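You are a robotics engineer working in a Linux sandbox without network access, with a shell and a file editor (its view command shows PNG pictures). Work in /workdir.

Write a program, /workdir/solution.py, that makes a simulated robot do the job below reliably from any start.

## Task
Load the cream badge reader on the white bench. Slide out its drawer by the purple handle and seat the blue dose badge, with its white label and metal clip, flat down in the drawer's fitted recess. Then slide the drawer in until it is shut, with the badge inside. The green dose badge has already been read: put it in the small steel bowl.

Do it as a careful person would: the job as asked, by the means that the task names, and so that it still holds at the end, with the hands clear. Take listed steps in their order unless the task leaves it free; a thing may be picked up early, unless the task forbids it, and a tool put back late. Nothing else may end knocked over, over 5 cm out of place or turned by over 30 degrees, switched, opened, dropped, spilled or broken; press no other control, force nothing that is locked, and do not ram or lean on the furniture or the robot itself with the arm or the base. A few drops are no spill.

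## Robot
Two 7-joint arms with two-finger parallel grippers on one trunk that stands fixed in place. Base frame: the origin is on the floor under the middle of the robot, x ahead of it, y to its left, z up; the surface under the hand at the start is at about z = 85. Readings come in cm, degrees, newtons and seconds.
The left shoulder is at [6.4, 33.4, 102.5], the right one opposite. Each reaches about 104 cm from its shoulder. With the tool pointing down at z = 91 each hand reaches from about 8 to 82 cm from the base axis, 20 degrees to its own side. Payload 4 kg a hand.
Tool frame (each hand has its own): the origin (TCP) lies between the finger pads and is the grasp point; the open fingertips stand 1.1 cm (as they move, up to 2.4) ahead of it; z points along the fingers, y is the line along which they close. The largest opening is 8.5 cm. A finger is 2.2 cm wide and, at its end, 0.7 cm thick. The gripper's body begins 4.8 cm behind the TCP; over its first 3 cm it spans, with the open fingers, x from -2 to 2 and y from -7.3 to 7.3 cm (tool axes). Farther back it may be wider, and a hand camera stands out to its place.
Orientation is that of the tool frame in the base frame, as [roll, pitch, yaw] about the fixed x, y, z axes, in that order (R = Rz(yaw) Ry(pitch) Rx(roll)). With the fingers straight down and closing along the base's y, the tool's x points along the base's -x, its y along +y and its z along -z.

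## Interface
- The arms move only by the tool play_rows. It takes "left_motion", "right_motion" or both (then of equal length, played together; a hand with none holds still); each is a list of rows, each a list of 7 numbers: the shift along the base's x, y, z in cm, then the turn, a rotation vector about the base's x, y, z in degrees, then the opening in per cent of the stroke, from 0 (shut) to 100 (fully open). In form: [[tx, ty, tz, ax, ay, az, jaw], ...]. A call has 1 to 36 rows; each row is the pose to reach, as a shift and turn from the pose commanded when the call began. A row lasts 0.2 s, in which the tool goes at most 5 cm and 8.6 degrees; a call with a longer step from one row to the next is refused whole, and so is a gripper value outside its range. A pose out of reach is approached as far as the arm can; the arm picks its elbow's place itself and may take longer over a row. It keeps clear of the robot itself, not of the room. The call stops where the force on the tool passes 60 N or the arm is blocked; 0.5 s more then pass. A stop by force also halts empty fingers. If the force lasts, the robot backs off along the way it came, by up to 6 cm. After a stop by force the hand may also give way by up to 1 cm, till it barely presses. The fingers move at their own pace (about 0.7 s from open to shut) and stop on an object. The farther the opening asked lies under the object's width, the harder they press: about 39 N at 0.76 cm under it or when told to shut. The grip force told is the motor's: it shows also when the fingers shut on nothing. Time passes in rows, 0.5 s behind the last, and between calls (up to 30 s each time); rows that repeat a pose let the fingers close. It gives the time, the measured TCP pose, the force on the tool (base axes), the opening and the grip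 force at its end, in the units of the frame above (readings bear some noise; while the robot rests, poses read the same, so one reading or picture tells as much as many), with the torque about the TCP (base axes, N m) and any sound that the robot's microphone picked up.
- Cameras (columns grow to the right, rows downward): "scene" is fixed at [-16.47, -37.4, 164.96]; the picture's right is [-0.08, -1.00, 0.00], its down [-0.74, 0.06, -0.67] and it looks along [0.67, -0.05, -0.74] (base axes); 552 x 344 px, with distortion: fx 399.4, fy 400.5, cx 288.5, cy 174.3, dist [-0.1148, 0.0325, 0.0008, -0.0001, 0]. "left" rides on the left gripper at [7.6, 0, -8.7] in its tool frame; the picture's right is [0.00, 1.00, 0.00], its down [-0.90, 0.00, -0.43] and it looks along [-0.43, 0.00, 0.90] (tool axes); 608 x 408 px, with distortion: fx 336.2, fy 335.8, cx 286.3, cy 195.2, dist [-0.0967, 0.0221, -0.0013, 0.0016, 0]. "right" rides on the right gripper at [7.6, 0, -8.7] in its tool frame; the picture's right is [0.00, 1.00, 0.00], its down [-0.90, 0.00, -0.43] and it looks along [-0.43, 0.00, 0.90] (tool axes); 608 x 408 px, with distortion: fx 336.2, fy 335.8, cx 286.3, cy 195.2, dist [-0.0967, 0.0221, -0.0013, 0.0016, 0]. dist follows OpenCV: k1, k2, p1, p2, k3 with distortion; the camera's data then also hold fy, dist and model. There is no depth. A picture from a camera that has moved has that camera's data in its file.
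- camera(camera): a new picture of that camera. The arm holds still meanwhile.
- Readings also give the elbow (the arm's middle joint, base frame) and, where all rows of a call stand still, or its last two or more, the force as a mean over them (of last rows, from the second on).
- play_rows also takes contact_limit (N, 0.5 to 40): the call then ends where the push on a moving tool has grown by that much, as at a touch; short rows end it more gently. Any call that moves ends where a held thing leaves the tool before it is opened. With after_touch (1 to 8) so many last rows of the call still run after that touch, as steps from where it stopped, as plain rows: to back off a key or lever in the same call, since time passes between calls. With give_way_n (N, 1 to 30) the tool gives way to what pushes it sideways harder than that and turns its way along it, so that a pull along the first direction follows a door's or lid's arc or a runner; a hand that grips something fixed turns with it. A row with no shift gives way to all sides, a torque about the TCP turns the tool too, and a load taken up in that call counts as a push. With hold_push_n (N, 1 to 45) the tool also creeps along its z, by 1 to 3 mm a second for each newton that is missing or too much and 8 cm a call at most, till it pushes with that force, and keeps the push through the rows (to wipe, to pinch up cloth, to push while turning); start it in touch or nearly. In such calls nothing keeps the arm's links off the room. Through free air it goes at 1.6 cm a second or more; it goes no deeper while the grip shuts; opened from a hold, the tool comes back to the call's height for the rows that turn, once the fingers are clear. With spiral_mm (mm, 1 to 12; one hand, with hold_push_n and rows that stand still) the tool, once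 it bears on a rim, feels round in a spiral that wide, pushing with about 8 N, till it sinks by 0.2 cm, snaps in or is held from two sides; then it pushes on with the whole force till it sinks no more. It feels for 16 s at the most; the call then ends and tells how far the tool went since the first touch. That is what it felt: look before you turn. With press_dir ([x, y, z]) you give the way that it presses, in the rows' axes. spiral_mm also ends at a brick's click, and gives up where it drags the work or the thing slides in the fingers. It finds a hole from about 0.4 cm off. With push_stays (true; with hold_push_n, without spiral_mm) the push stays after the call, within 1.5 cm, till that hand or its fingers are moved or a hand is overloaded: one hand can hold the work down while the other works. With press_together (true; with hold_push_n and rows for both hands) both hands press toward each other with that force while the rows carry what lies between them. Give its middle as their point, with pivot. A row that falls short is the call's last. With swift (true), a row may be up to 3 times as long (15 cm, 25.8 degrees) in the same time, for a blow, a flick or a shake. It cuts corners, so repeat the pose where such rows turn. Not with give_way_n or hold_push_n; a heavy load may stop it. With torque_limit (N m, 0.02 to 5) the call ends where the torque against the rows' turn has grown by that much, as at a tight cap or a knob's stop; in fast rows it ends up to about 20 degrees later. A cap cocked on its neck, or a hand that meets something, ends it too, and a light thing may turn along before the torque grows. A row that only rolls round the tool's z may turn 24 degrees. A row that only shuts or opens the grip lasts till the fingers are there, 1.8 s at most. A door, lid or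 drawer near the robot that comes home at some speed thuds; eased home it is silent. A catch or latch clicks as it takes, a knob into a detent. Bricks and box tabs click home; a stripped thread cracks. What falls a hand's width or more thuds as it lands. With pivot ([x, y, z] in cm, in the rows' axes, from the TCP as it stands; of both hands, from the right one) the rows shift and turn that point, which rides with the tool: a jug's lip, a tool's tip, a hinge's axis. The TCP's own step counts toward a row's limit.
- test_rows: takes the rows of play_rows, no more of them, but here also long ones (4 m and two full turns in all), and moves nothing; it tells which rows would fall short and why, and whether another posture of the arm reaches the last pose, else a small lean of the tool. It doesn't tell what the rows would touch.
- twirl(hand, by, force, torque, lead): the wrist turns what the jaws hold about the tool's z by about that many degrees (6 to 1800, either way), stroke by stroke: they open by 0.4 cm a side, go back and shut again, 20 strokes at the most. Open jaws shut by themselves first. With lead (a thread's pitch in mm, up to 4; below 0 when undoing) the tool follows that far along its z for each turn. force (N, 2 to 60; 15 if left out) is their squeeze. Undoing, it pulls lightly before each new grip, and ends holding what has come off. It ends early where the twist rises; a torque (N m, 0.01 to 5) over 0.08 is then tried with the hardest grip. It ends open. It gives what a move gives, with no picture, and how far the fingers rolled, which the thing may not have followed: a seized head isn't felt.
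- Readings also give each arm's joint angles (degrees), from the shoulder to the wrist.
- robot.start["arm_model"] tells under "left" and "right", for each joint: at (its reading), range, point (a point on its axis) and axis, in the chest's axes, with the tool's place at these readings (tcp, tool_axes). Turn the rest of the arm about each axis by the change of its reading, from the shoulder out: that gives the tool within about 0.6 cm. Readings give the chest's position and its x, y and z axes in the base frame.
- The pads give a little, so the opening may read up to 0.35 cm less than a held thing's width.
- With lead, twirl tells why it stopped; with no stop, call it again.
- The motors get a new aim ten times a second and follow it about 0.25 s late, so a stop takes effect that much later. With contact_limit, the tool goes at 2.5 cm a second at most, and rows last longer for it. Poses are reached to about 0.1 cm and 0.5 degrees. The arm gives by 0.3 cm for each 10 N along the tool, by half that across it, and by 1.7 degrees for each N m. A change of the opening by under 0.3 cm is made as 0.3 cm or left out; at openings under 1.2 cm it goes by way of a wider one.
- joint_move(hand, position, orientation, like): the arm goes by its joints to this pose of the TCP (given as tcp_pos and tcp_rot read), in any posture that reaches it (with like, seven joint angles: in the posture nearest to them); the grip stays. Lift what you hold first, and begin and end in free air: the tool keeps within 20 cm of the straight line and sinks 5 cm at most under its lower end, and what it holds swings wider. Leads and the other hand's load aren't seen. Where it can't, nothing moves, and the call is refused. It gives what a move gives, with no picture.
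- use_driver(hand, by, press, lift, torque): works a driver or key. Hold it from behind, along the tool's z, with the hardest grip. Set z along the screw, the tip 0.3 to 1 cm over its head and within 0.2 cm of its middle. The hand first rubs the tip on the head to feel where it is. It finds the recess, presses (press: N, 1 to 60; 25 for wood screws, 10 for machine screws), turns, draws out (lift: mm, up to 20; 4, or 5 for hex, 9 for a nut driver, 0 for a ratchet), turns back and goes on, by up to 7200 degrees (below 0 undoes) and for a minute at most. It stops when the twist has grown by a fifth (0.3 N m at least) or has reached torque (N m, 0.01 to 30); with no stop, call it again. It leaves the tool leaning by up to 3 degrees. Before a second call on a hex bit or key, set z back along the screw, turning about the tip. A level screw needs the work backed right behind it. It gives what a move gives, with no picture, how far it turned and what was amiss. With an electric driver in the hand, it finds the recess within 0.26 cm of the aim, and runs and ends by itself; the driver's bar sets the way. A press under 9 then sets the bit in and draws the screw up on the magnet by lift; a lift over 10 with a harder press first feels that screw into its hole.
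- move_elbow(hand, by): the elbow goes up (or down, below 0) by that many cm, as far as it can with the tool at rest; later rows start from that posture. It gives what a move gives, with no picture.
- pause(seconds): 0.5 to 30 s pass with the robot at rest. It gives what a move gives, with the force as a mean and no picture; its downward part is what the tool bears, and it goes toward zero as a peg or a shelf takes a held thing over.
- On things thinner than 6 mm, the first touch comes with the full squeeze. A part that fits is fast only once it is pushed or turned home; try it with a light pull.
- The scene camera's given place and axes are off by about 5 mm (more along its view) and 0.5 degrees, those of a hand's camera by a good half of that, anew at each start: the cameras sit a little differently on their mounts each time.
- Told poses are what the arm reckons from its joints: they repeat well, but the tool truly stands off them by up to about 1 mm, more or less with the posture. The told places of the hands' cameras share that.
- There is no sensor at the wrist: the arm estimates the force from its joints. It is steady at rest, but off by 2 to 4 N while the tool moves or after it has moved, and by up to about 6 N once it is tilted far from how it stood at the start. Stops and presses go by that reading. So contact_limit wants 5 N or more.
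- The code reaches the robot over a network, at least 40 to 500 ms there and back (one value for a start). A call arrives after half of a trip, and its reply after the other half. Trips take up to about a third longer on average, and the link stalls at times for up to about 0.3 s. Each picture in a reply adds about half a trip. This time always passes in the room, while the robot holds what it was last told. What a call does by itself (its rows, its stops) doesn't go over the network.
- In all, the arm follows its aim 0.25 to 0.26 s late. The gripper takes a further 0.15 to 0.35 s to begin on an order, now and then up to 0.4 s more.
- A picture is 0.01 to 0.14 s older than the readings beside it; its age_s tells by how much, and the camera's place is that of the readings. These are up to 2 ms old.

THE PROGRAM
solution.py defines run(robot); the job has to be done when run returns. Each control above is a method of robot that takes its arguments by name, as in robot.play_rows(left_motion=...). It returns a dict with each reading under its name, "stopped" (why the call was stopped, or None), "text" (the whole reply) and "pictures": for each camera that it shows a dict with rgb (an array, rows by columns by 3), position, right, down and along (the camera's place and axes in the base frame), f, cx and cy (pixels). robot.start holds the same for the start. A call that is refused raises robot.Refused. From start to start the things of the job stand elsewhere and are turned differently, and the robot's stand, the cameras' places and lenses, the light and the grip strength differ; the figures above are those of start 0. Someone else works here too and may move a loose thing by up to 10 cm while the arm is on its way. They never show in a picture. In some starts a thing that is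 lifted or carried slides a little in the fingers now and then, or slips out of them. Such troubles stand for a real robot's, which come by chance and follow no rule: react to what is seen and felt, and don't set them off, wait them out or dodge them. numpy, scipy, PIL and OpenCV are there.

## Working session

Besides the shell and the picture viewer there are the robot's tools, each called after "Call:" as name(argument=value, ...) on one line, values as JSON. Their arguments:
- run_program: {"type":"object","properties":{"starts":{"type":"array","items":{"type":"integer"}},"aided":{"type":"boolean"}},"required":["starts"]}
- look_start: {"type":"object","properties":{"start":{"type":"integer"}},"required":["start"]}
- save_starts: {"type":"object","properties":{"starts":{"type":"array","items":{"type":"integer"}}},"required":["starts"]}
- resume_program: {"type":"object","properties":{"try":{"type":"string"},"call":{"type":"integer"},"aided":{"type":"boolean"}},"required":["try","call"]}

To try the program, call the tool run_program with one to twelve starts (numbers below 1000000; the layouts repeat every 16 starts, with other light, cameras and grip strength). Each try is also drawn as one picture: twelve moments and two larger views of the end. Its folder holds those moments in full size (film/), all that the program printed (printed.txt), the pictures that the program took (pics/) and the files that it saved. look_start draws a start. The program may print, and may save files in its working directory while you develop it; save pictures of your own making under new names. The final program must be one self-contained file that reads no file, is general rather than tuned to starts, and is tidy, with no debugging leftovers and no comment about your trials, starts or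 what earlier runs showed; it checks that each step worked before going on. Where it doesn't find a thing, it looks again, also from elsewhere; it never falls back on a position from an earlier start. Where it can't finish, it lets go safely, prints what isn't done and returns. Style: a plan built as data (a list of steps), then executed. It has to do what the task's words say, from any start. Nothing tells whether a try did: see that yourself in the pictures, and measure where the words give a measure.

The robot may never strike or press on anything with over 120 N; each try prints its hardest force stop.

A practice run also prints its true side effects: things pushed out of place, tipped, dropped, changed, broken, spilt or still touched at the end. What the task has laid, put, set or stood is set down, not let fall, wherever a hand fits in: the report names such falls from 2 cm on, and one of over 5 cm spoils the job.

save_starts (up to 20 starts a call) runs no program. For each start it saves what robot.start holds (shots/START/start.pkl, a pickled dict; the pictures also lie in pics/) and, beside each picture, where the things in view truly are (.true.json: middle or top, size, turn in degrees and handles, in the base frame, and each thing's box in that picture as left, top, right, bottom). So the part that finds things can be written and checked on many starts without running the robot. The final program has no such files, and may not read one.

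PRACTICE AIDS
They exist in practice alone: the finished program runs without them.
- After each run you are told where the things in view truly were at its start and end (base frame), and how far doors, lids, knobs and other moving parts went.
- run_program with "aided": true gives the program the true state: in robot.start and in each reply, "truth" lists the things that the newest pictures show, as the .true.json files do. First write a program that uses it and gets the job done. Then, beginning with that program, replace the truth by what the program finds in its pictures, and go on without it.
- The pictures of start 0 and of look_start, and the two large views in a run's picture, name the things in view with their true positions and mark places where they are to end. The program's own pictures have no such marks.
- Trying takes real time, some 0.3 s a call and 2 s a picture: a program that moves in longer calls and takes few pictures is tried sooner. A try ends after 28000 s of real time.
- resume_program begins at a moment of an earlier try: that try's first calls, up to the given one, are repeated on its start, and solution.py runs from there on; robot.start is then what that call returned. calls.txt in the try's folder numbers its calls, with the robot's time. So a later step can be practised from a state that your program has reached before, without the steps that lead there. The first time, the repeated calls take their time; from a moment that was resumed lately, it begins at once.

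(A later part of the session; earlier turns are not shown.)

```bash
cd /workdir; python3 -c "
import pickle,numpy as np,cv2
ims=[]
for i in range(16):
    s=pickle.load(open(f'shots/{i}/start.pkl','rb'))
    c='left' if i==5 else 'right'
    p=s['pictures'][c]
    im=p['rgb'][:,:,::-1].copy()
    print(i,im.shape,p['f'],p['cx'],p['cy'],p['dist'],s['pictures']['scene']['f'],s['pictures']['scene']['dist'])
    cv2.putText(im,str(i),(5,25),0,1,(0,0,255),2)
    ims.append(cv2.resize(im,(608,408)))
for k in range(2):
    m=np.vstack([np.hstack(ims[k*8+r*2:k*8+r*2+2]) for r in range(4)])
    cv2.imwrite(f'view/hands{k}.png',m)
"
```

```text
0 (408, 608, 3) 336.2 286.3 195.2 [-0.0967  0.0221 -0.0013  0.0016  0.    ] 399.4 [-1.148e-01  3.250e-02  8.000e-04 -1.000e-04  0.000e+00]
1 (408, 608, 3) 336.2 286.3 195.2 [-0.0967  0.0221 -0.0013  0.0016  0.    ] 436.1 [-1.148e-01  3.250e-02  8.000e-04 -1.000e-04  0.000e+00]
2 (408, 608, 3) 336.2 286.3 195.2 [-0.0967  0.0221 -0.0013  0.0016  0.    ] 407.1 [-1.148e-01  3.250e-02  8.000e-04 -1.000e-04  0.000e+00]
3 (408, 608, 3) 336.2 286.3 195.2 [-0.0967  0.0221 -0.0013  0.0016  0.    ] 436.1 [-1.148e-01  3.250e-02  8.000e-04 -1.000e-04  0.000e+00]
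4 (408, 608, 3) 336.2 286.3 195.2 [-0.0967  0.0221 -0.0013  0.0016  0.    ] 351.0 [-1.148e-01  3.250e-02  8.000e-04 -1.000e-04  0.000e+00]
5 (408, 608, 3) 336.2 286.3 195.2 [-0.0967  0.0221 -0.0013  0.0016  0.    ] 428.1 [-1.148e-01  3.250e-02  8.000e-04 -1.000e-04  0.000e+00]
6 (408, 608, 3) 336.2 286.3 195.2 [-0.0967  0.0221 -0.0013  0.0016  0.    ] 389.5 [-1.148e-01  3.250e-02  8.000e-04 -1.000e-04  0.000e+00]
7 (408, 608, 3) 336.2 286.3 195.2 [-0.0967  0.0221 -0.0013  0.0016  0.    ] 389.2 [-1.148e-01  3.250e-02  8.000e-04 -1.000e-04  0.000e+00]
8 (408, 608, 3) 336.2 286.3 195.2 [-0.0967  0.0221 -0.0013  0.0016  0.    ] 391.5 [-1.148e-01  3.250e-02  8.000e-04 -1.000e-04  0.000e+00]
9 (408, 608, 3) 336.2 286.3 195.2 [-0.0967  0.0221 -0.0013  0.0016  0.    ] 436.1 [-1.148e-01  3.250e-02  8.000e-04 -1.000e-04  0.000e+00]
10 (408, 608, 3) 336.2 286.3 195.2 [-0.0967  0.0221 -0.0013  0.0016  0.    ] 401.6 [-1.148e-01  3.250e-02  8.000e-04 -1.000e-04  0.000e+00]
11 (408, 608, 3) 336.2 286.3 195.2 [-0.0967  0.0221 -0.0013  0.0016  0.    ] 379.3 [-1.148e-01  3.250e-02  8.000e-04 -1.000e-04  0.000e+00]
12 (408, 608, 3) 336.2 286.3 195.2 [-0.0967  0.0221 -0.0013  0.0016  0.    ] 423.8 [-1.148e-01  3.250e-02  8.000e-04 -1.000e-04  0.000e+00]
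13 (408, 608, 3) 336.2 286.3 195.2 [-0.0967  0.0221 -0.0013  0.0016  0.    ] 436.1 [-1.148e-01  3.250e-02  8.000e-04 -1.000e-04  0.000e+00]
14 (408, 608, 3) 336.2 286.3 195.2 [-0.0967  0.0221 -0.0013  0.0016  0.    ] 386.4 [-1.148e-01  3.250e-02  8.000e-04 -1.000e-04  0.000e+00]
15 (408, 608, 3) 336.2 286.3 195.2 [-0.0967  0.0221 -0.0013  0.0016  0.    ] 436.1 [-1.148e-01  3.250e-02  8.000e-04 -1.000e-04  0.000e+00]
```

View /workdir/view/hands0.png

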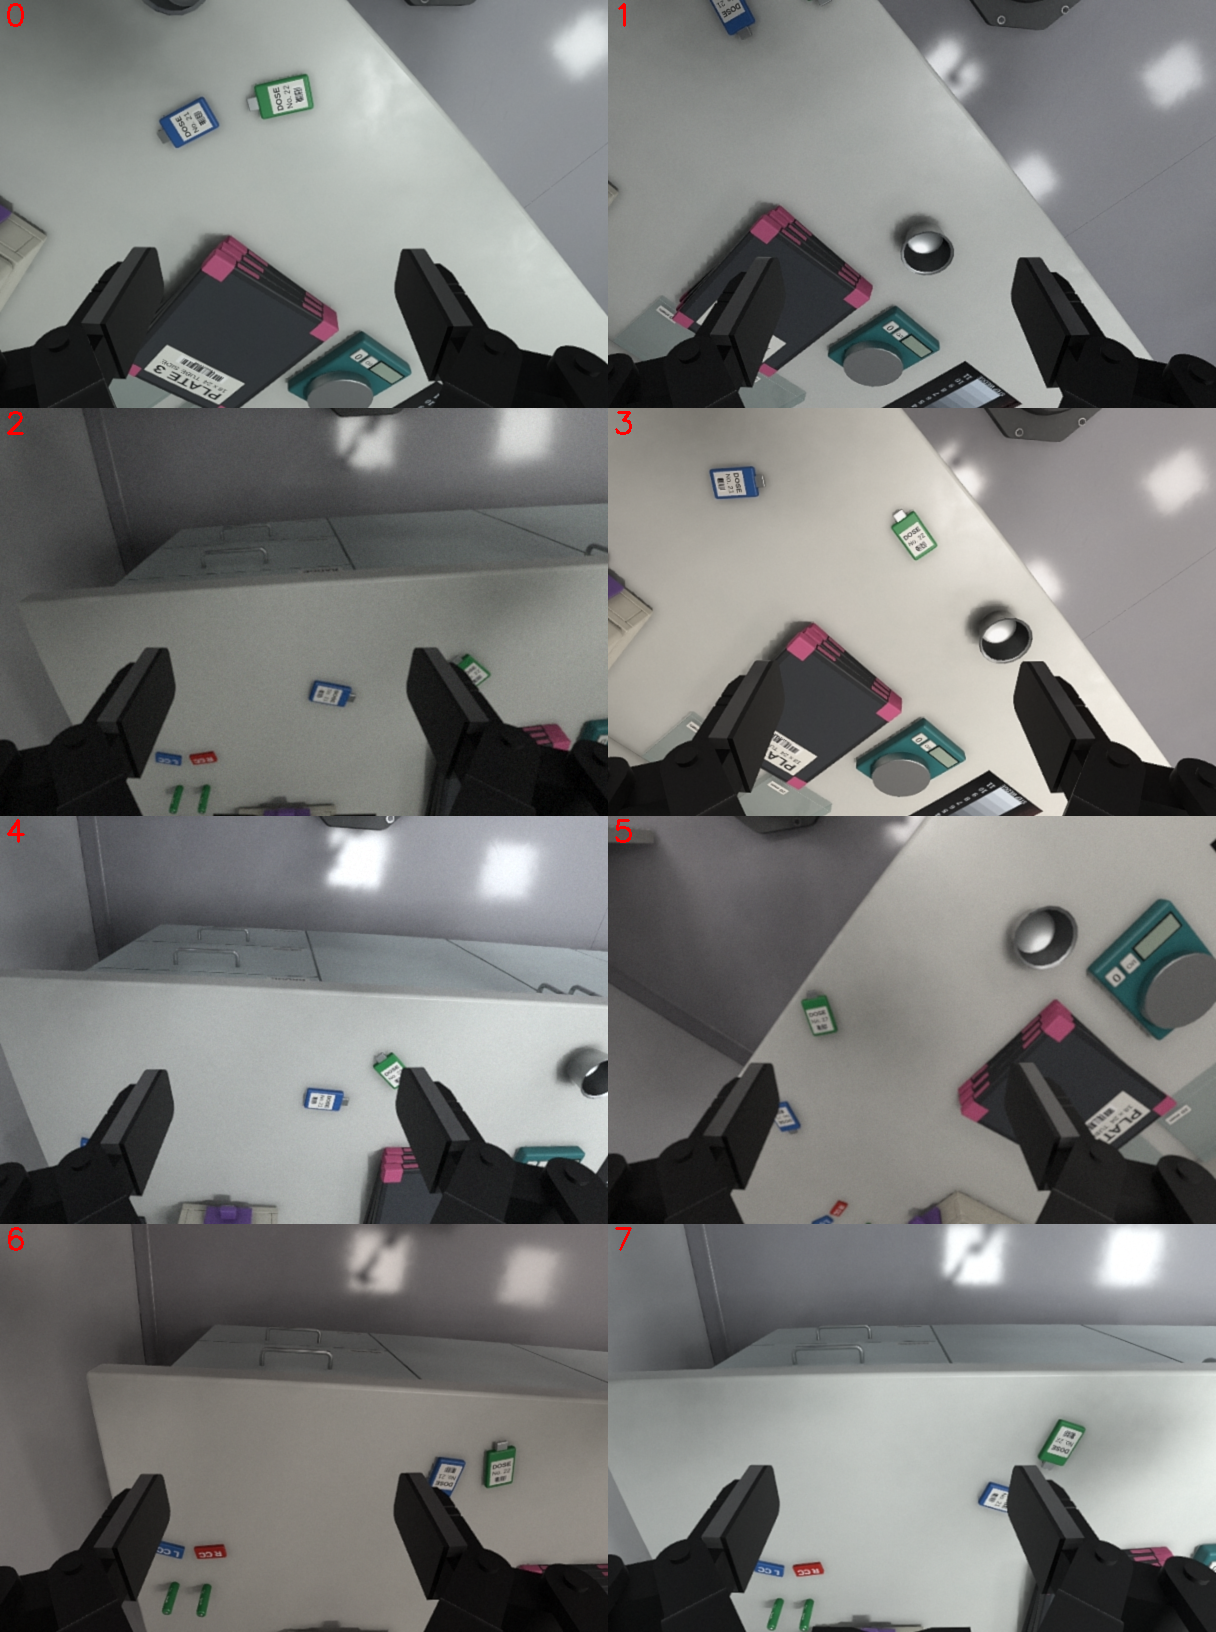

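```bash
cd /workdir; mkdir -p dev; cat > dev/kin.py <<'EOF'
import numpy as np, pickle, json
from scipy.spatial.transform import Rotation as Rot
def load(i): return pickle.load(open(f'/workdir/shots/{i}/start.pkl','rb'))
def truth(i):
    T={}
    for c in ('scene','left','right'):
        for t in json.load(open(f'/workdir/shots/{i}/pics/000_{c}.true.json'))['things']: T.setdefault(t['name'],t)
    return T
def rod(a,t):
    K=np.array([[0,-a[2],a[1]],[a[2],0,-a[0]],[-a[1],a[0],0]])
    return np.eye(3)+np.sin(t)*K+(1-np.cos(t))*K@K
class Arm:
    def __init__(s,start,hand):
        m=start['arm_model'][hand]; c=np.array(start['chest position']); A=np.array(start['chest axes']).T
        s.at=np.array(m['at']); s.rng=np.array(m['range'])
        s.pt=np.array(m['point'])@A.T+c; s.ax=np.array(m['axis'])@A.T; s.ax/=np.linalg.norm(s.ax,axis=1)[:,None]
        s.tcp=A@m['tcp']+c; s.R=A@np.array(m['tool_axes']).T
    def fk(s,q):
        R=np.eye(3); t=np.zeros(3); P=[];X=[]
        for i in range(7):
            P.append(R@s.pt[i]+t); X.append(R@s.ax[i])
            r=rod(s.ax[i],np.radians(q[i]-s.at[i]))
            t=t+R@(s.pt[i]-r@s.pt[i]); R=R@r
        return R@s.tcp+t,R@s.R,np.array(P),np.array(X)
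if __name__=='__main__':
    for i in range(16):
        s=load(i);T=truth(i)
        d=T['badge reader drawer']; h=np.array(d['handles'][0]); ax=np.array(d['axis'])
        bay=np.array(d['centre'])+ax*(10-2.6)
        out=[]
        for hand in('left','right'):
            a=Arm(s,hand); sh=np.array([a.pt[0][0],a.pt[0][1],a.pt[1][2]])
            f=lambda p:round(float(np.linalg.norm((np.array(p)-sh)[:2])))
            ang=np.degrees(np.arctan2(*(bay-sh)[[1,0]]))-np.degrees(np.arctan2(-ax[1],-ax[0]))
            out.append((hand,'handle',f(h),'bay',f(bay),'off',round(ang),'blue',f(T['blue dose badge']['centre']),'green',f(T['green dose badge']['centre']),'bowl',f(T['steel gallipot']['centre'])))
        print(i,out,[np.round(s[h+'_joint angles']).astype(int).tolist() for h in('left','right')])
    a=Arm(load(0),'right'); print(np.linalg.norm(np.diff(a.pt,axis=0),axis=1), np.linalg.norm(a.pt[3]-a.pt[1]),np.linalg.norm(a.pt[5]-a.pt[3]),np.linalg.norm(a.pt[5]-a.tcp))
EOF
python3 dev/kin.py
python3 -c "
import pickle,numpy as np,cv2,json
ims=[]
for i in [0,1,2,5,8,9,10,12]:
    s=pickle.load(open(f'shots/{i}/start.pkl','rb'))
    t=[t for t in json.load(open(f'shots/{i}/pics/000_scene.true.json'))['things'] if t['name']=='badge reader drawer'][0]
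    b=t['box'];cx,cy=(b[0]+b[2])//2,(b[1]+b[3])//2
    im=np.pad(s['pictures']['scene']['rgb'][:,:,::-1],((60,60),(60,60),(0,0)))
    ims.append(cv2.resize(im[cy+20:cy+100,cx+20:cx+100],None,fx=4,fy=4,interpolation=cv2.INTER_CUBIC))
cv2.imwrite('view/a.png',np.vstack([np.hstack(ims[:4]),np.hstack(ims[4:])]))
"
```

```text
0 [('left', 'handle', 124, 'bay', 121, 'off', -28, 'blue', 98, 'green', 88, 'bowl', 93), ('right', 'handle', 65, 'bay', 63, 'off', -8, 'blue', 44, 'green', 36, 'bowl', 32)] [[46, 38, 8, 28, -5, 114, 138], [13, 9, 46, 85, -7, 88, -148]]
1 [('left', 'handle', 123, 'bay', 121, 'off', -27, 'blue', 95, 'green', 85, 'bowl', 85), ('right', 'handle', 62, 'bay', 59, 'off', -12, 'blue', 32, 'green', 23, 'bowl', 47)] [[35, 42, -1, 37, 1, 101, 144], [-22, -2, -3, 83, 0, 99, -161]]
2 [('left', 'handle', 101, 'bay', 99, 'off', -40, 'blue', 78, 'green', 63, 'bowl', 48), ('right', 'handle', 83, 'bay', 80, 'off', 2, 'blue', 60, 'green', 64, 'bowl', 81)] [[1, 19, -36, 80, 11, 84, 143], [127, -29, 75, 86, 28, 100, 132]]
3 [('left', 'handle', 126, 'bay', 123, 'off', -28, 'blue', 104, 'green', 85, 'bowl', 80), ('right', 'handle', 64, 'bay', 62, 'off', -12, 'blue', 42, 'green', 32, 'bowl', 43)] [[47, 26, -8, 56, 4, 97, 126], [-14, 0, 17, 80, 0, 100, -149]]
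4 [('left', 'handle', 106, 'bay', 104, 'off', -38, 'blue', 78, 'green', 68, 'bowl', 54), ('right', 'handle', 81, 'bay', 79, 'off', 2, 'blue', 60, 'green', 58, 'bowl', 76)] [[37, 13, -4, 66, 1, 101, 140], [123, -25, 76, 84, 25, 101, 137]]
5 [('left', 'handle', 87, 'bay', 85, 'off', -46, 'blue', 64, 'green', 44, 'bowl', 40), ('right', 'handle', 115, 'bay', 112, 'off', -10, 'blue', 83, 'green', 76, 'bowl', 95)] [[2, 1, 13, 82, 0, 97, -169], [51, 26, -1, 53, 0, 101, 129]]
6 [('left', 'handle', 108, 'bay', 106, 'off', -37, 'blue', 80, 'green', 73, 'bowl', 57), ('right', 'handle', 83, 'bay', 80, 'off', 1, 'blue', 54, 'green', 53, 'bowl', 66)] [[20, 23, -20, 72, 7, 86, 141], [27, 15, 62, 86, -13, 88, -145]]
7 [('left', 'handle', 108, 'bay', 106, 'off', -40, 'blue', 77, 'green', 68, 'bowl', 46), ('right', 'handle', 85, 'bay', 82, 'off', -2, 'blue', 62, 'green', 57, 'bowl', 75)] [[20, 35, -20, 52, 12, 94, 144], [-44, 28, -78, 81, 27, 93, 148]]
8 [('left', 'handle', 100, 'bay', 98, 'off', -41, 'blue', 82, 'green', 65, 'bowl', 51), ('right', 'handle', 82, 'bay', 79, 'off', 1, 'blue', 61, 'green', 50, 'bowl', 72)] [[24, 36, -15, 45, 9, 100, 146], [62, 22, 91, 88, -22, 92, -152]]
9 [('left', 'handle', 100, 'bay', 98, 'off', -42, 'blue', 78, 'green', 64, 'bowl', 44), ('right', 'handle', 81, 'bay', 79, 'off', 0, 'blue', 57, 'green', 45, 'bowl', 67)] [[44, 13, 5, 74, -1, 93, 141], [121, -21, 82, 90, 21, 93, 141]]
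10 [('left', 'handle', 103, 'bay', 101, 'off', -45, 'blue', 79, 'green', 62, 'bowl', 59), ('right', 'handle', 82, 'bay', 79, 'off', -4, 'blue', 60, 'green', 49, 'bowl', 64)] [[33, 25, -5, 54, 2, 101, 144], [121, -25, 76, 87, 24, 99, 138]]
11 [('left', 'handle', 102, 'bay', 100, 'off', -40, 'blue', 73, 'green', 62, 'bowl', 53), ('right', 'handle', 82, 'bay', 80, 'off', 2, 'blue', 58, 'green', 56, 'bowl', 75)] [[21, 23, -18, 72, 7, 86, 142], [121, -37, 83, 85, 37, 99, 146]]
12 [('left', 'handle', 102, 'bay', 100, 'off', -46, 'blue', 81, 'green', 66, 'bowl', 61), ('right', 'handle', 78, 'bay', 75, 'off', -4, 'blue', 52, 'green', 42, 'bowl', 65)] [[34, 43, -4, 36, 3, 101, 143], [43, 11, 68, 83, -10, 92, -156]]
13 [('left', 'handle', 121, 'bay', 119, 'off', -33, 'blue', 101, 'green', 88, 'bowl', 78), ('right', 'handle', 60, 'bay', 57, 'off', -17, 'blue', 38, 'green', 31, 'bowl', 39)] [[33, 42, -5, 38, 3, 100, 144], [-3, -1, 14, 79, 0, 102, -163]]
14 [('left', 'handle', 109, 'bay', 107, 'off', -41, 'blue', 91, 'green', 71, 'bowl', 51), ('right', 'handle', 78, 'bay', 75, 'off', -3, 'blue', 55, 'green', 45, 'bowl', 64)] [[36, 31, -8, 47, 4, 102, 138], [-122, -19, -82, 88, -18, 95, -142]]
15 [('left', 'handle', 103, 'bay', 101, 'off', -40, 'blue', 78, 'green', 68, 'bowl', 61), ('right', 'handle', 78, 'bay', 75, 'off', 1, 'blue', 56, 'green', 47, 'bowl', 56)] [[32, 26, -6, 53, 2, 102, 143], [-54, 26, -85, 82, 26, 95, 152]]
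[12.85118282 21.04704492 21.05154389 20.85601352 10.59047685 16.74000597] 42.082117342168054 31.443401533549135 30.950001615508846
```

View /workdir/view/a.png

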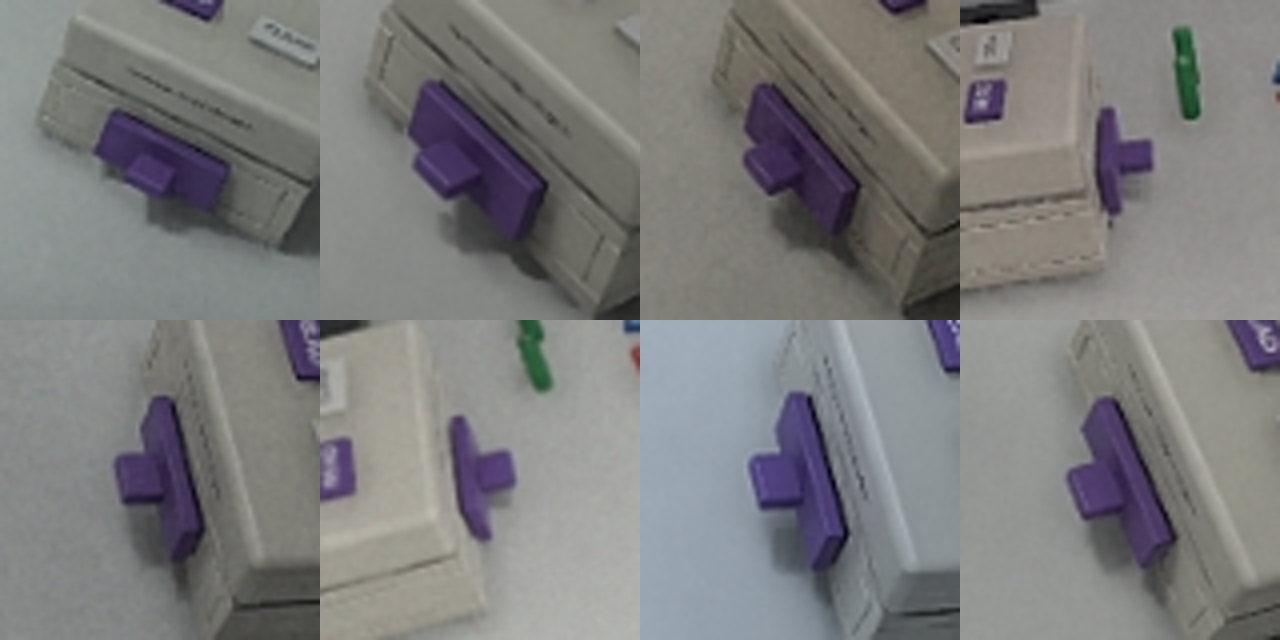

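```bash
cd /workdir; cat > dev/base.py <<'EOF'
import numpy as np, cv2, pickle
from scipy.spatial.transform import Rotation as Rot
Z=np.array([0,0,1.])
def rod(a,t):
    K=np.array([[0,-a[2],a[1]],[a[2],0,-a[0]],[-a[1],a[0],0]])
    return np.eye(3)+np.sin(t)*K+(1-np.cos(t))*K@K
def lean(h,t,flip=True):
    h,t=np.radians([h,t])
    z=np.array([np.sin(t)*np.cos(h),np.sin(t)*np.sin(h),-np.cos(t)]); y=np.array([-np.sin(h),np.cos(h),0])
    if flip: y=-y
    return np.column_stack([np.cross(y,z),y,z])
class H:
    def __init__(s,robot,hand):
        s.r=robot;s.h=hand;s.last=robot.start;s.jaw=100;s.n=0
    @property
    def p(s): return np.array(s.last[s.h+'_tcp_pos'])
    @property
    def R(s): return Rot.from_euler('xyz',s.last[s.h+'_tcp_rot'],degrees=True).as_matrix()
    @property
    def q(s): return np.array(s.last[s.h+'_joint angles'])
    def show(s,tag):
        L=s.last;h=s.h
        print(tag,'t',L['time'],'p',L[h+'_tcp_pos'],'rot',L[h+'_tcp_rot'],'F',L[h+'_contact_force'],'T',L[h+'_torque'],'w',L[h+'_width'],'g',L[h+'_grip_force'],'q',L[h+'_joint angles'],'stop',L['stopped'],[k for k in L if k not in s.r.start], list(L.get('pictures',{})))
    def play(s,rows,tag='',**kw):
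        for i in range(0,len(rows),36):
            assert i==0
            s.last=s.r.play_rows(**{s.h+'_motion':[[float(v) for v in r] for r in rows]},**kw)
        s.show(tag); return s.last
    def go(s,p,R=None,jaw=None,v=4.,w=7.,tag='go',**kw):
        if jaw is not None: s.jaw=jaw
        d=np.array(p)-s.p; a=np.zeros(3) if R is None else Rot.from_matrix(R@s.R.T).as_rotvec(degrees=True)
        n=int(max(1,np.ceil(max(np.linalg.norm(d)/v,np.linalg.norm(a)/w))))
        return s.play([[*(d*k/n),*(a*k/n),s.jaw] for k in range(1,n+1)],tag,**kw)
    def grip(s,jaw,n=4):
        s.jaw=jaw; return s.play([[0,0,0,0,0,0,jaw]]*n,'grip')
    def snap(s,name,cam=None):
        r=s.r.camera(camera=cam or s.h)
        pickle.dump(r,open(f'{name}.pkl','wb')); return r
EOF
cat > dev/ex1.py <<'EOF'
def run(robot):
    T={t['name']:t for t in robot.start['truth']} if isinstance(robot.start['truth'],list) else None
    print(type(robot.start['truth']))
    if T is None: T={t['name']:t for t in robot.start['truth']['things']}
    d=T['badge reader drawer']; hp=np.array(d['handles'][0]); ax=np.array(d['axis']); ax/=np.linalg.norm(ax)
    h=np.degrees(np.arctan2(-ax[1],-ax[0]))
    a=H(robot,'right')
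    p=hp+ax*6+Z*16
    R=lean(h,35)
    print(robot.test_rows(right_motion=[[*(p-a.p),*Rot.from_matrix(R@a.R.T).as_rotvec(degrees=True),100]])['text'])
    e=Rot.from_matrix(R).as_euler('xyz',degrees=True)
    try:
        a.last=robot.joint_move(hand='right',position=list(p),orientation=list(e)); a.show('jm'); print(a.last['text'])
    except robot.Refused as ex: print('refused',ex); return
    a.snap('v0')
    a.go(hp+ax*6+Z*6,lean(h,45)); print(a.last['text']); a.snap('v1')
    a.go(hp+ax*8+Z*3,lean(h,70)); a.snap('v2')
    s=np.cross(Z,ax)
    a.go(hp+ax*8+Z*5+s*6,lean(h+35,55)); a.snap('v3')
    a.go(hp+ax*4+Z*4,lean(h,45),jaw=60); a.snap('v4')
    a.go(hp+ax*0.6+Z*.3,lean(h,45),v=1,contact_limit=8); a.snap('v5')
    a.grip(0); a.snap('v6')
    r=a.go(a.p+ax*10.0,v=0.5,give_way_n=5); print(r['text']); print([t for t in r['truth'] if 'drawer' in t['name']] if 'truth' in r else None)
    a.grip(60); a.snap('v7')
    hp=a.p.copy()
    a.go(hp+ax*2+Z*4,jaw=100); a.snap('v8')
    a.go(hp-ax*4+Z*8,lean(h,30)); r=a.snap('v9'); print(r['truth'])
    a.go(hp-ax*6+Z*5,lean(h,30)); a.snap('v10')
    a.go(hp-ax*4+Z*5+s*4,lean(h+40,45)); a.snap('v11')
    a.go(hp-ax*0+Z*5,lean(h,60)); a.snap('v12')
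    a.go(hp-ax*0+Z*15,lean(h,35)); a.snap('v13','scene')
EOF
cat dev/base.py dev/ex1.py > solution.py
```

```text
(no output)
```

Call:
run_program(starts=[0], aided=true)

```text
start 0: the program ran to its end; ended at 53 s after 30 calls; force stops 0; side effects: none; picture: runs/002_start0/film.png
truly, at the start (base frame, cm): badge reader drawer middle [51.2, -86.6, 88.0], slid to 0.0 (shut 0.0, open 10.0); blue dose badge middle [41.4, -58.5, 85.4], turned -154.0 degrees; badge reader bay top [53.1, -88.4, 87.5], turned -132.0 degrees; green dose badge middle [38.6, -48.5, 85.4], turned -167.0 degrees; steel gallipot middle [27.3, -57.2, 87.2], turned 27.0 degrees; third plate cassette middle [71.7, -56.6, 88.7], turned -128.0 degrees; second plate cassette middle [71.7, -56.6, 87.2], turned -130.0 degrees; first plate cassette middle [71.7, -56.6, 85.7], turned -132.0 degrees; gauge zero key middle [74.8, -36.9, 87.4], slid to -0.0 (shut 0.0, open 0.3); badge read key middle [56.4, -86.7, 96.4], slid to -0.0 (shut 0.0, open 0.3)
truly, at the end (base frame, cm): badge reader drawer middle [44.1, -80.1, 88.0], slid to 9.6 (shut 0.0, open 10.0); blue dose badge middle [41.4, -58.5, 85.4], turned -154.0 degrees; badge reader bay top [46.0, -81.9, 87.5], turned -132.0 degrees; green dose badge middle [38.6, -48.5, 85.4], turned -167.0 degrees; steel gallipot middle [27.3, -57.2, 87.2], turned 27.0 degrees; badge read key middle [56.4, -86.7, 96.4], slid to -0.0 (shut 0.0, open 0.3); badge clear key middle [51.7, -91.8, 96.4], slid to -0.0 (shut 0.0, open 0.3); badge reader middle [57.7, -92.6, 90.5], turned -132.0 degrees; right top view marker middle [22.8, -93.7, 85.3], turned -122.0 degrees; rechargeable cell middle [28.0, -99.9, 87.5], turned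 -42.0 degrees; rechargeable cell middle [24.7, -103.6, 87.5], turned -42.0 degrees; left top view marker middle [18.8, -98.2, 85.3], turned -147.0 degrees; cell charger middle [41.8, -109.2, 86.5], turned -132.0 degrees; third plate cassette middle [71.7, -56.6, 88.7], turned -128.0 degrees; badge drawer middle [33.1, -82.3, 64.5], slid to 0.0 (shut 0.0, open 54.0); second plate cassette middle [71.7, -56.6, 87.2], turned -130.0 degrees
truly, parts that move: badge reader drawer slides from 0 (shut) to 100 (open) mm: 0 at the start, 0 to 96 on the way, 96 at the end; gauge zero key slides from 0 (shut) to 3 (open) mm: -0 at the start, -0 to -0 on the way, -0 at the end; badge read key slides from 0 (shut) to 3 (open) mm: -0 at the start, -0 to -0 on the way, -0 at the end; badge clear key slides from 0 (shut) to 3 (open) mm: -0 at the start, -0 to -0 on the way, -0 at the end; badge drawer slides from 0 (shut) to 540 (open) mm: 0 at the start, 0 to 0 on the way, 0 at the end
 96.7]], 'moves': 'slides', 'axis': [0.0, 0.0, -1.0], 'now': -0.0, 'shut_open': [0.0, 0.3]}, {'name': 'badge clear key', 'centre': [51.7, -91.8, 96.4], 'handles': [[51.7, -91.8, 96.7]], 'moves': 'slides', 'axis': [0.0, 0.0, -1.0], 'now': -0.0, 'shut_open': [0.0, 0.3]}, {'name': 'badge reader', 'centre': [57.7, -92.6, 90.5], 'size': [18.0, 22.0, 11.0], 'yaw': -132.0, 'tilt': 0, 'foot_top_z': [85.0, 96.0]}, {'name': 'rechargeable cell', 'centre': [28.0, -99.9, 87.5], 'size': [1.4, 1.4, 5.0], 'yaw': -42.0, 'tilt': 0, 'foot_top_z': [85.0, 90.0]}, {'name': 'right top view marker', 'centre': [22.8, -93.7, 85.3], 'size': [4.4, 2.2, 0.7], 'yaw': -122.0, 'tilt': 0, 'foot_top_z': [85.0, 85.7]}, {'name': 'rechargeable cell', 'centre': [24.7, -103.6, 87.5], 'size': [1.4, 1.4, 5.0], 'yaw': -42.0, 'tilt': 0, 'foot_top_z':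 [85.0, 90.0]}, {'name': 'cell charger', 'centre': [41.8, -109.2, 86.5], 'size': [11.0, 9.0, 3.0], 'yaw': -132.0, 'tilt': 0, 'foot_top_z': [85.0, 88.0]}, {'name': 'left top view marker', 'centre': [18.8, -98.2, 85.3], 'size': [4.4, 2.2, 0.7], 'yaw': -147.0, 'tilt': 0, 'foot_top_z': [85.0, 85.7]}, {'name': 'badge drawer', 'centre': [33.1, -82.3, 64.5], 'handles': [[14.5, -65.2, 76.4]], 'moves': 'slides', 'axis': [-0.74, 0.68, 0.0], 'now': 0.0, 'shut_open': [0.0, 54.0]}, {'name': 'third plate cassette', 'centre': [71.7, -56.6, 88.7], 'size': [19.5, 26.8, 1.5], 'yaw': -128.0, 'tilt': 0, 'foot_top_z': [88.0, 89.5]}, {'name': 'second plate cassette', 'centre': [71.7, -56.6, 87.2], 'size': [19.5, 26.8, 1.5], 'yaw': -130.0, 'tilt': 0, 'foot_top_z': [86.5, 88.0]}]
go t 42.1 p [44.23, -80.16, 93.86] rot [-179.8, -30.0, -42.8] F [-1.0, 0.1, 0.4] T [-0.09, 0.02, 0.15] w 8.5 g 0.1 q [-34.4, 30.4, 29.1, 98.6, 135.9, -31.2, -132.6] stop None ["right joints allow a turn about the tool's z of"] []
go t 45.5 p [40.24, -81.83, 93.79] rot [179.8, -45.4, -2.2] F [-0.2, -0.8, 0.8] T [-0.1, 0.0, 0.4] w 8.5 g 0.0 q [-82.8, 38.1, -11.2, 92.8, 127.2, -47.5, -71.0] stop None ["right joints allow a turn about the tool's z of"] []
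go t 48.9 p [39.79, -76.27, 93.94] rot [-180.0, -59.9, -42.7] F [-1.1, -0.5, -0.1] T [0.09, 0.12, 0.46] w 8.5 g 0.0 q [-62.5, 28.2, -2.0, 135.2, 22.0, -43.9, -6.1] stop None ["right joints allow a turn about the tool's z of"] []
go t 52.1 p [39.85, -76.17, 103.89] rot [180.0, -35.0, -42.5] F [0.5, -1.5, 0.6] T [0.04, 0.07, 0.17] w 8.5 g 0.1 q [-103.4, 26.0, -66.2, 102.5, 38.5, 34.9, -21.3] stop None ["right joints allow a turn about the tool's z of"] []
```

```bash
cd /workdir; ls runs/002_start0 runs/002_start0/pics; cut -c1-400 runs/002_start0/printed.txt; cat runs/002_start0/calls.txt | cut -c1-200 | head -8
```

```text
runs/002_start0:
calls.txt
film
film.png
pics
printed.txt
solution.py
v0.pkl
v1.pkl
v10.pkl
v11.pkl
v12.pkl
v13.pkl
v2.pkl
v3.pkl
v4.pkl
v5.pkl
v6.pkl
v7.pkl
v8.pkl
v9.pkl

runs/002_start0/pics:
000_left.json
000_left.png
000_right.json
000_right.png
000_scene.json
000_scene.png
004_right.json
004_right.png
006_right.json
006_right.png
009_right.json
009_right.png
011_right.json
011_right.png
014_right.json
014_right.png
016_right.json
016_right.png
019_right.json
019_right.png
023_right.json
023_right.png
026_right.json
026_right.png
028_right.json
028_right.png
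031_right.json
031_right.png
033_right.json
033_right.png
036_right.json
036_right.png
038_scene.json
038_scene.png
<class 'list'>
every row is in reach
jm t 7.7 p [43.3, -79.29, 104.58] rot [-180.0, -35.0, -42.7] F [-0.8, -0.8, -1.9] T [-0.14, -0.02, 0.04] w 8.5 g 0.1 q [-92.6, 28.3, -56.7, 93.9, 35.9, 37.3, -18.6] stop None [] []
time: 7.7
left_tcp_pos: [45.71, -4.93, 117.12]
left_tcp_rot: [180.0, 0.0, 180.0]
left_contact_force: [0.3, 1.6, -0.6]
left_torque: [-0.35, 0.23, 0.16]
left_width: 8.5
left_grip_force: 0.2
left_joint angles: [45.6, 38.3, 7.6, 28.1, -5.2, 113.8, 138.3]
left_elbow: [24.7, 14.7, 135.5]
right_tcp_pos: [43.3, -79.29, 104.58]
right_tcp_rot: [-180.0, -35.0, -42.7]
right_contact_force: [-0.8, -0.8, -1.9]
right_torque: [-0.14, -0.02, 0.04]
right_width: 8.5
right_grip_force: 0.1
right_joint angles: [-92.6, 28.3, -56.7, 93.9, 35.9, 37.3, -18.6]
right_elbow: [4.29, -52.41, 139.81]
chest position: [0.01, -0.0, 102.47]
chest axes: [[1.0, 0.0, 0.0], [0.0, 1.0, 0.0], [0.0, 0.0, 1.0]]
go t 10.1 p [43.31, -79.38, 94.63] rot [179.9, -44.9, -42.1] F [-1.1, 0.1, 0.2] T [0.07, 0.02, 0.32] w 8.5 g 0.1 q [-65.7, 25.9, -12.4, 114.4, 54.3, -5.9, -41.6] stop None ["right joints allow a turn about the tool's z of"] []
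time: 10.1
left_tcp_pos: [45.71, -4.93, 117.13]
left_tcp_rot: [180.0, 0.0, 180.0]
left_contact_force: [0.0, -0.1, 0.3]
left_torque: [-0.13, 0.24, 0.08]
left_width: 8.5
left_grip_force: 0.1
left_joint angles: [45.6, 38.2, 7.6, 28.2, -5.1, 113.8, 138.3]
left_elbow: [24.61, 14.69, 135.49]
right_tcp_pos: [43.31, -79.38, 94.63]
right_tcp_rot: [179.9, -44.9, -42.1]
right_contact_force: [-1.1, 0.1, 0.2]
right_torque: [0.07, 0.02, 0.32]
right_width: 8.5
right_grip_force: 0.1
right_joint angles: [-65.7, 25.9, -12.4, 114.4, 54.3, -5.9, -41.6]
right_elbow: [13.0, -49.88, 140.4]
right joints allow a turn about the tool's z of: [280.0, -250.0]
chest position: [0.01, -0.0, 102.47]
chest axes: [[1.0, 0.0, 0.0], [0.0, 1.0, 0.0], [0.0, 0.0, 1.0]]
go t 12.8 p [41.73, -77.99, 91.61] rot [179.7, -70.2, -42.6] F [0.0, -1.2, 0.3] T [0.02, 0.08, 0.33] w 8.5 g 0.0 q [-56.5, 42.4, 5.4, 136.6, 18.9, -70.2, -4.0] stop None ["right joints allow a turn about the tool's z of"] []
go t 16.4 p [37.74, -82.31, 93.57] rot [-179.4, -54.9, -8.0] F [0.3, -1.9, -2.4] T [-0.07, -0.34, 0.37] w 8.5 g 0.0 q [-74.7, 38.8, 10.9, 101.3, 100.6, -60.6, -48.8] stop None ["right joints allow a turn about the tool's z of"] []
go t 19.6 p [44.77, -80.83, 92.56] rot [179.6, -44.9, -42.2] F [-0.6, -0.6, 1.0] T [0.09, 0.07, 0.32] w 5.11 g 0.1 q [-47.9, 29.4, 10.6, 112.7, 65.5, -15.2, -57.7] stop None ["right joints allow a turn about the tool's z of"] []
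go t 22.9 p [47.07, -82.86, 89.06] rot [-179.9, -45.3, -42.8] F [-5.9, 3.3, 3.2] T [-0.21, -0.07, 0.58] w 5.15 g 1.6 q [-44.7, 36.4, 14.5, 109.0, 57.5, -18.8, -52.6] stop None ["right joints allow a turn about the tool's z of"] []
grip t 25.6 p [46.92, -82.72, 88.85] rot [-179.7, -44.8, -42.8] F [-7.7, 4.7, 1.7] T [0.13, -0.27, 0.57] w 2.81 g 36.5 q [-45.5, 36.4, 13.5, 108.9, 58.9, -18.2, -53.4] stop None ['left_mean force', 'right_mean force', "right joints allow a turn about the tool's z of"] []
go t 31.1 p [39.84, -76.24, 88.87] rot [-179.8, -44.8, -42.9] F [-0.1, -3.3, -0.2] T [0.0, 0.29, -0.06] w 2.81 g 36.8 q [-40.9, 29.9, 23.0, 126.8, 47.8, -28.9, -39.0] stop None ["right joints allow a turn about the tool's z of"] []
time: 31.1
left_tcp_pos: [45.71, -4.94, 117.12]
left_tcp_rot: [180.0, 0.0, 180.0]
left_contact_force: [0.6, 0.1, -1.6]
left_torque: [-0.06, 0.17, 0.08]
left_width: 8.5
left_grip_force: 0.1
left_joint angles: [45.6, 38.3, 7.6, 28.1, -5.1, 113.8, 138.3]
left_elbow: [24.71, 14.69, 135.5]
right_tcp_pos: [39.84, -76.24, 88.87]
right_tcp_rot: [-179.8, -44.8, -42.9]
right_contact_force: [-0.1, -3.3, -0.2]
right_torque: [0.0, 0.29, -0.06]
right_width: 2.81
right_grip_force: 36.8
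right_joint angles: [-40.9, 29.9, 23.0, 126.8, 47.8, -28.9, -39.0]
right_elbow: [21.6, -47.29, 138.78]
right joints allow a turn about the tool's z of: [310.0, -280.0]
chest position: [0.01, -0.01, 102.47]
chest axes: [[1.0, 0.0, 0.0], [0.0, 1.0, 0.0001], [0.0, -0.0001, 1.0]]
[{'name': 'badge reader drawer', 'centre': [44.1, -80.1, 88.0], 'handles': [[40.6, -77.0, 88.6]], 'moves': 'slides', 'axis': [-0.74, 0.68, 0.0], 'now': 9.59, 'shut_open': [0.0, 10.0]}, {'name': 'badge drawer', 'centre': [33.1, -82.3, 64.5], 'handles': [[14.5, -65.2, 76.4]], 'moves': 'slides', 'axis': [-0.74, 0.68, 0.0], 'now': 0.0, 'shut_open': [0.0, 54.0]}]
grip t 33.3 p [39.87, -76.19, 88.87] rot [-179.8, -44.8, -42.9] F [0.5, -0.9, 0.4] T [-0.02, 0.12, 0.04] w 5.11 g 0.1 q [-40.9, 29.9, 23.0, 126.8, 47.7, -28.9, -39.0] stop None ['left_mean force', 'right_mean force', "right joints allow a turn about the tool's z of"] []
go t 36.3 p [38.47, -74.8, 92.94] rot [-179.8, -44.8, -42.9] F [-0.9, -0.2, -0.2] T [-0.29, -0.18, 0.3] w 8.5 g 0.1 q [-44.1, 21.6, 18.9, 127.8, 56.1, -22.2, -45.4] stop None ["right joints allow a turn about the tool's z of"] []
go t 39.8 p [42.85, -78.95, 96.92] rot [179.9, -29.8, -42.6] F [0.5, -0.2, 0.4] T [-0.09, 0.14, -0.05] w 8.5 g 0.0 q [-31.9, 26.1, 32.1, 99.3, 140.7, -34.3, -136.5] stop None ["right joints allow a turn about the tool's z of"] []
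[{'name': 'badge reader drawer', 'centre': [44.1, -80.1, 88.0], 'handles': [[40.6, -77.0, 88.6]], 'moves': 'slides', 'axis': [-0.74, 0.68, 0.0], 'now': 9.6, 'shut_open': [0.0, 10.0]}, {'name': 'blue dose badge', 'centre': [41.4, -58.5, 85.4], 'size': [3.6, 6.6, 0.9], 'yaw': -154.0, 'tilt': 0, 'foot_top_z': [85.0, 85.9]}, {'name': 'badge reader bay', 'top': [46.0, -81.9, 87.5], 'size': [6.0, 8.4], 
go t 42.1 p [44.23, -80.16, 93.86] rot [-179.8, -30.0, -42.8] F [-1.0, 0.1, 0.4] T [-0.09, 0.02, 0.15] w 8.5 g 0.1 q [-34.4, 30.4, 29.1, 98.6, 135.9, -31.2, -132.6] stop None ["right joints allow a turn about the tool's z of"] []
go t 45.5 p [40.24, -81.83, 93.79] rot [179.8, -45.4, -2.2] F [-0.2, -0.8, 0.8] T [-0.1, 0.0, 0.4] w 8.5 g 0.0 q [-82.8, 38.1, -11.2, 92.8, 127.2, -47.5, -71.0] stop None ["right joints allow a turn about the tool's z of"] []
go t 48.9 p [39.79, -76.27, 93.94] rot [-180.0, -59.9, -42.7] F [-1.1, -0.5, -0.1] T [0.09, 0.12, 0.46] w 8.5 g 0.0 q [-62.5, 28.2, -2.0, 135.2, 22.0, -43.9, -6.1] stop None ["right joints allow a turn about the tool's z of"] []
go t 52.1 p [39.85, -76.17, 103.89] rot [180.0, -35.0, -42.5] F [0.5, -1.5, 0.6] T [0.04, 0.07, 0.17] w 8.5 g 0.1 q [-103.4, 26.0, -66.2, 102.5, 38.5, 34.9, -21.3] stop None ["right joints allow a turn about the tool's z of"] []
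1 0.2 s test_rows
2 7.7 s joint_move
3 8.0 s camera
4 10.1 s play_rows
5 10.4 s camera
6 12.8 s play_rows
7 13.1 s camera
8 16.4 s play_rows
```

View /workdir/runs/002_start0/film.png

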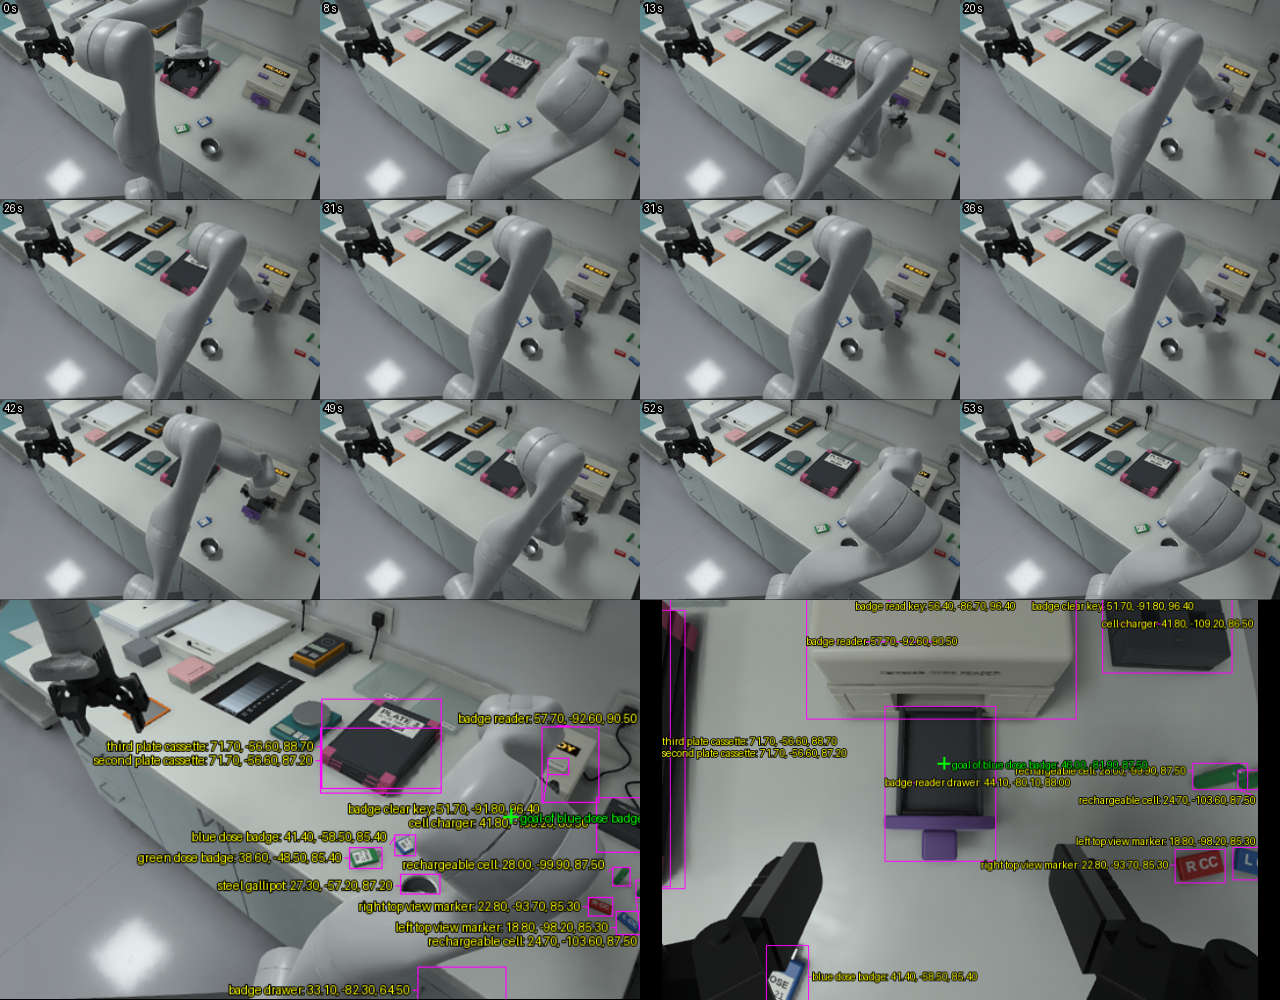

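```bash
cd /workdir; cat > dev/mont.py <<'EOF'
import sys,cv2,numpy as np,glob
def mont(files,out,cols=2,gamma=1.0,scale=1.0):
    ims=[]
    for f in files:
        im=cv2.imread(f); im=cv2.resize(im,(int(608*scale),int(408*scale)),interpolation=cv2.INTER_AREA if scale<1 else cv2.INTER_CUBIC)
        im=(255*(im/255.)**gamma).astype(np.uint8)
        cv2.putText(im,'/'.join(f.split('/')[-3::2]),(5,15),0,.5,(0,0,255),1); ims.append(im)
    while len(ims)%cols: ims.append(np.zeros_like(ims[0]))
    cv2.imwrite(out,np.vstack([np.hstack(ims[i:i+cols]) for i in range(0,len(ims),cols)]))
if __name__=='__main__':
    mont(sys.argv[5:],sys.argv[1],int(sys.argv[2]),float(sys.argv[3]),float(sys.argv[4]))
EOF
P=runs/002_start0/pics; python3 dev/mont.py view/a.png 2 0.8 1 $P/004_right.png $P/006_right.png $P/009_right.png $P/011_right.png $P/016_right.png $P/019_right.png;  python3 dev/mont.py view/b.png 2 0.6 1 $P/023_right.png $P/026_right.png $P/028_right.png $P/031_right.png $P/033_right.png $P/036_right.png
```

```text
(no output)
```

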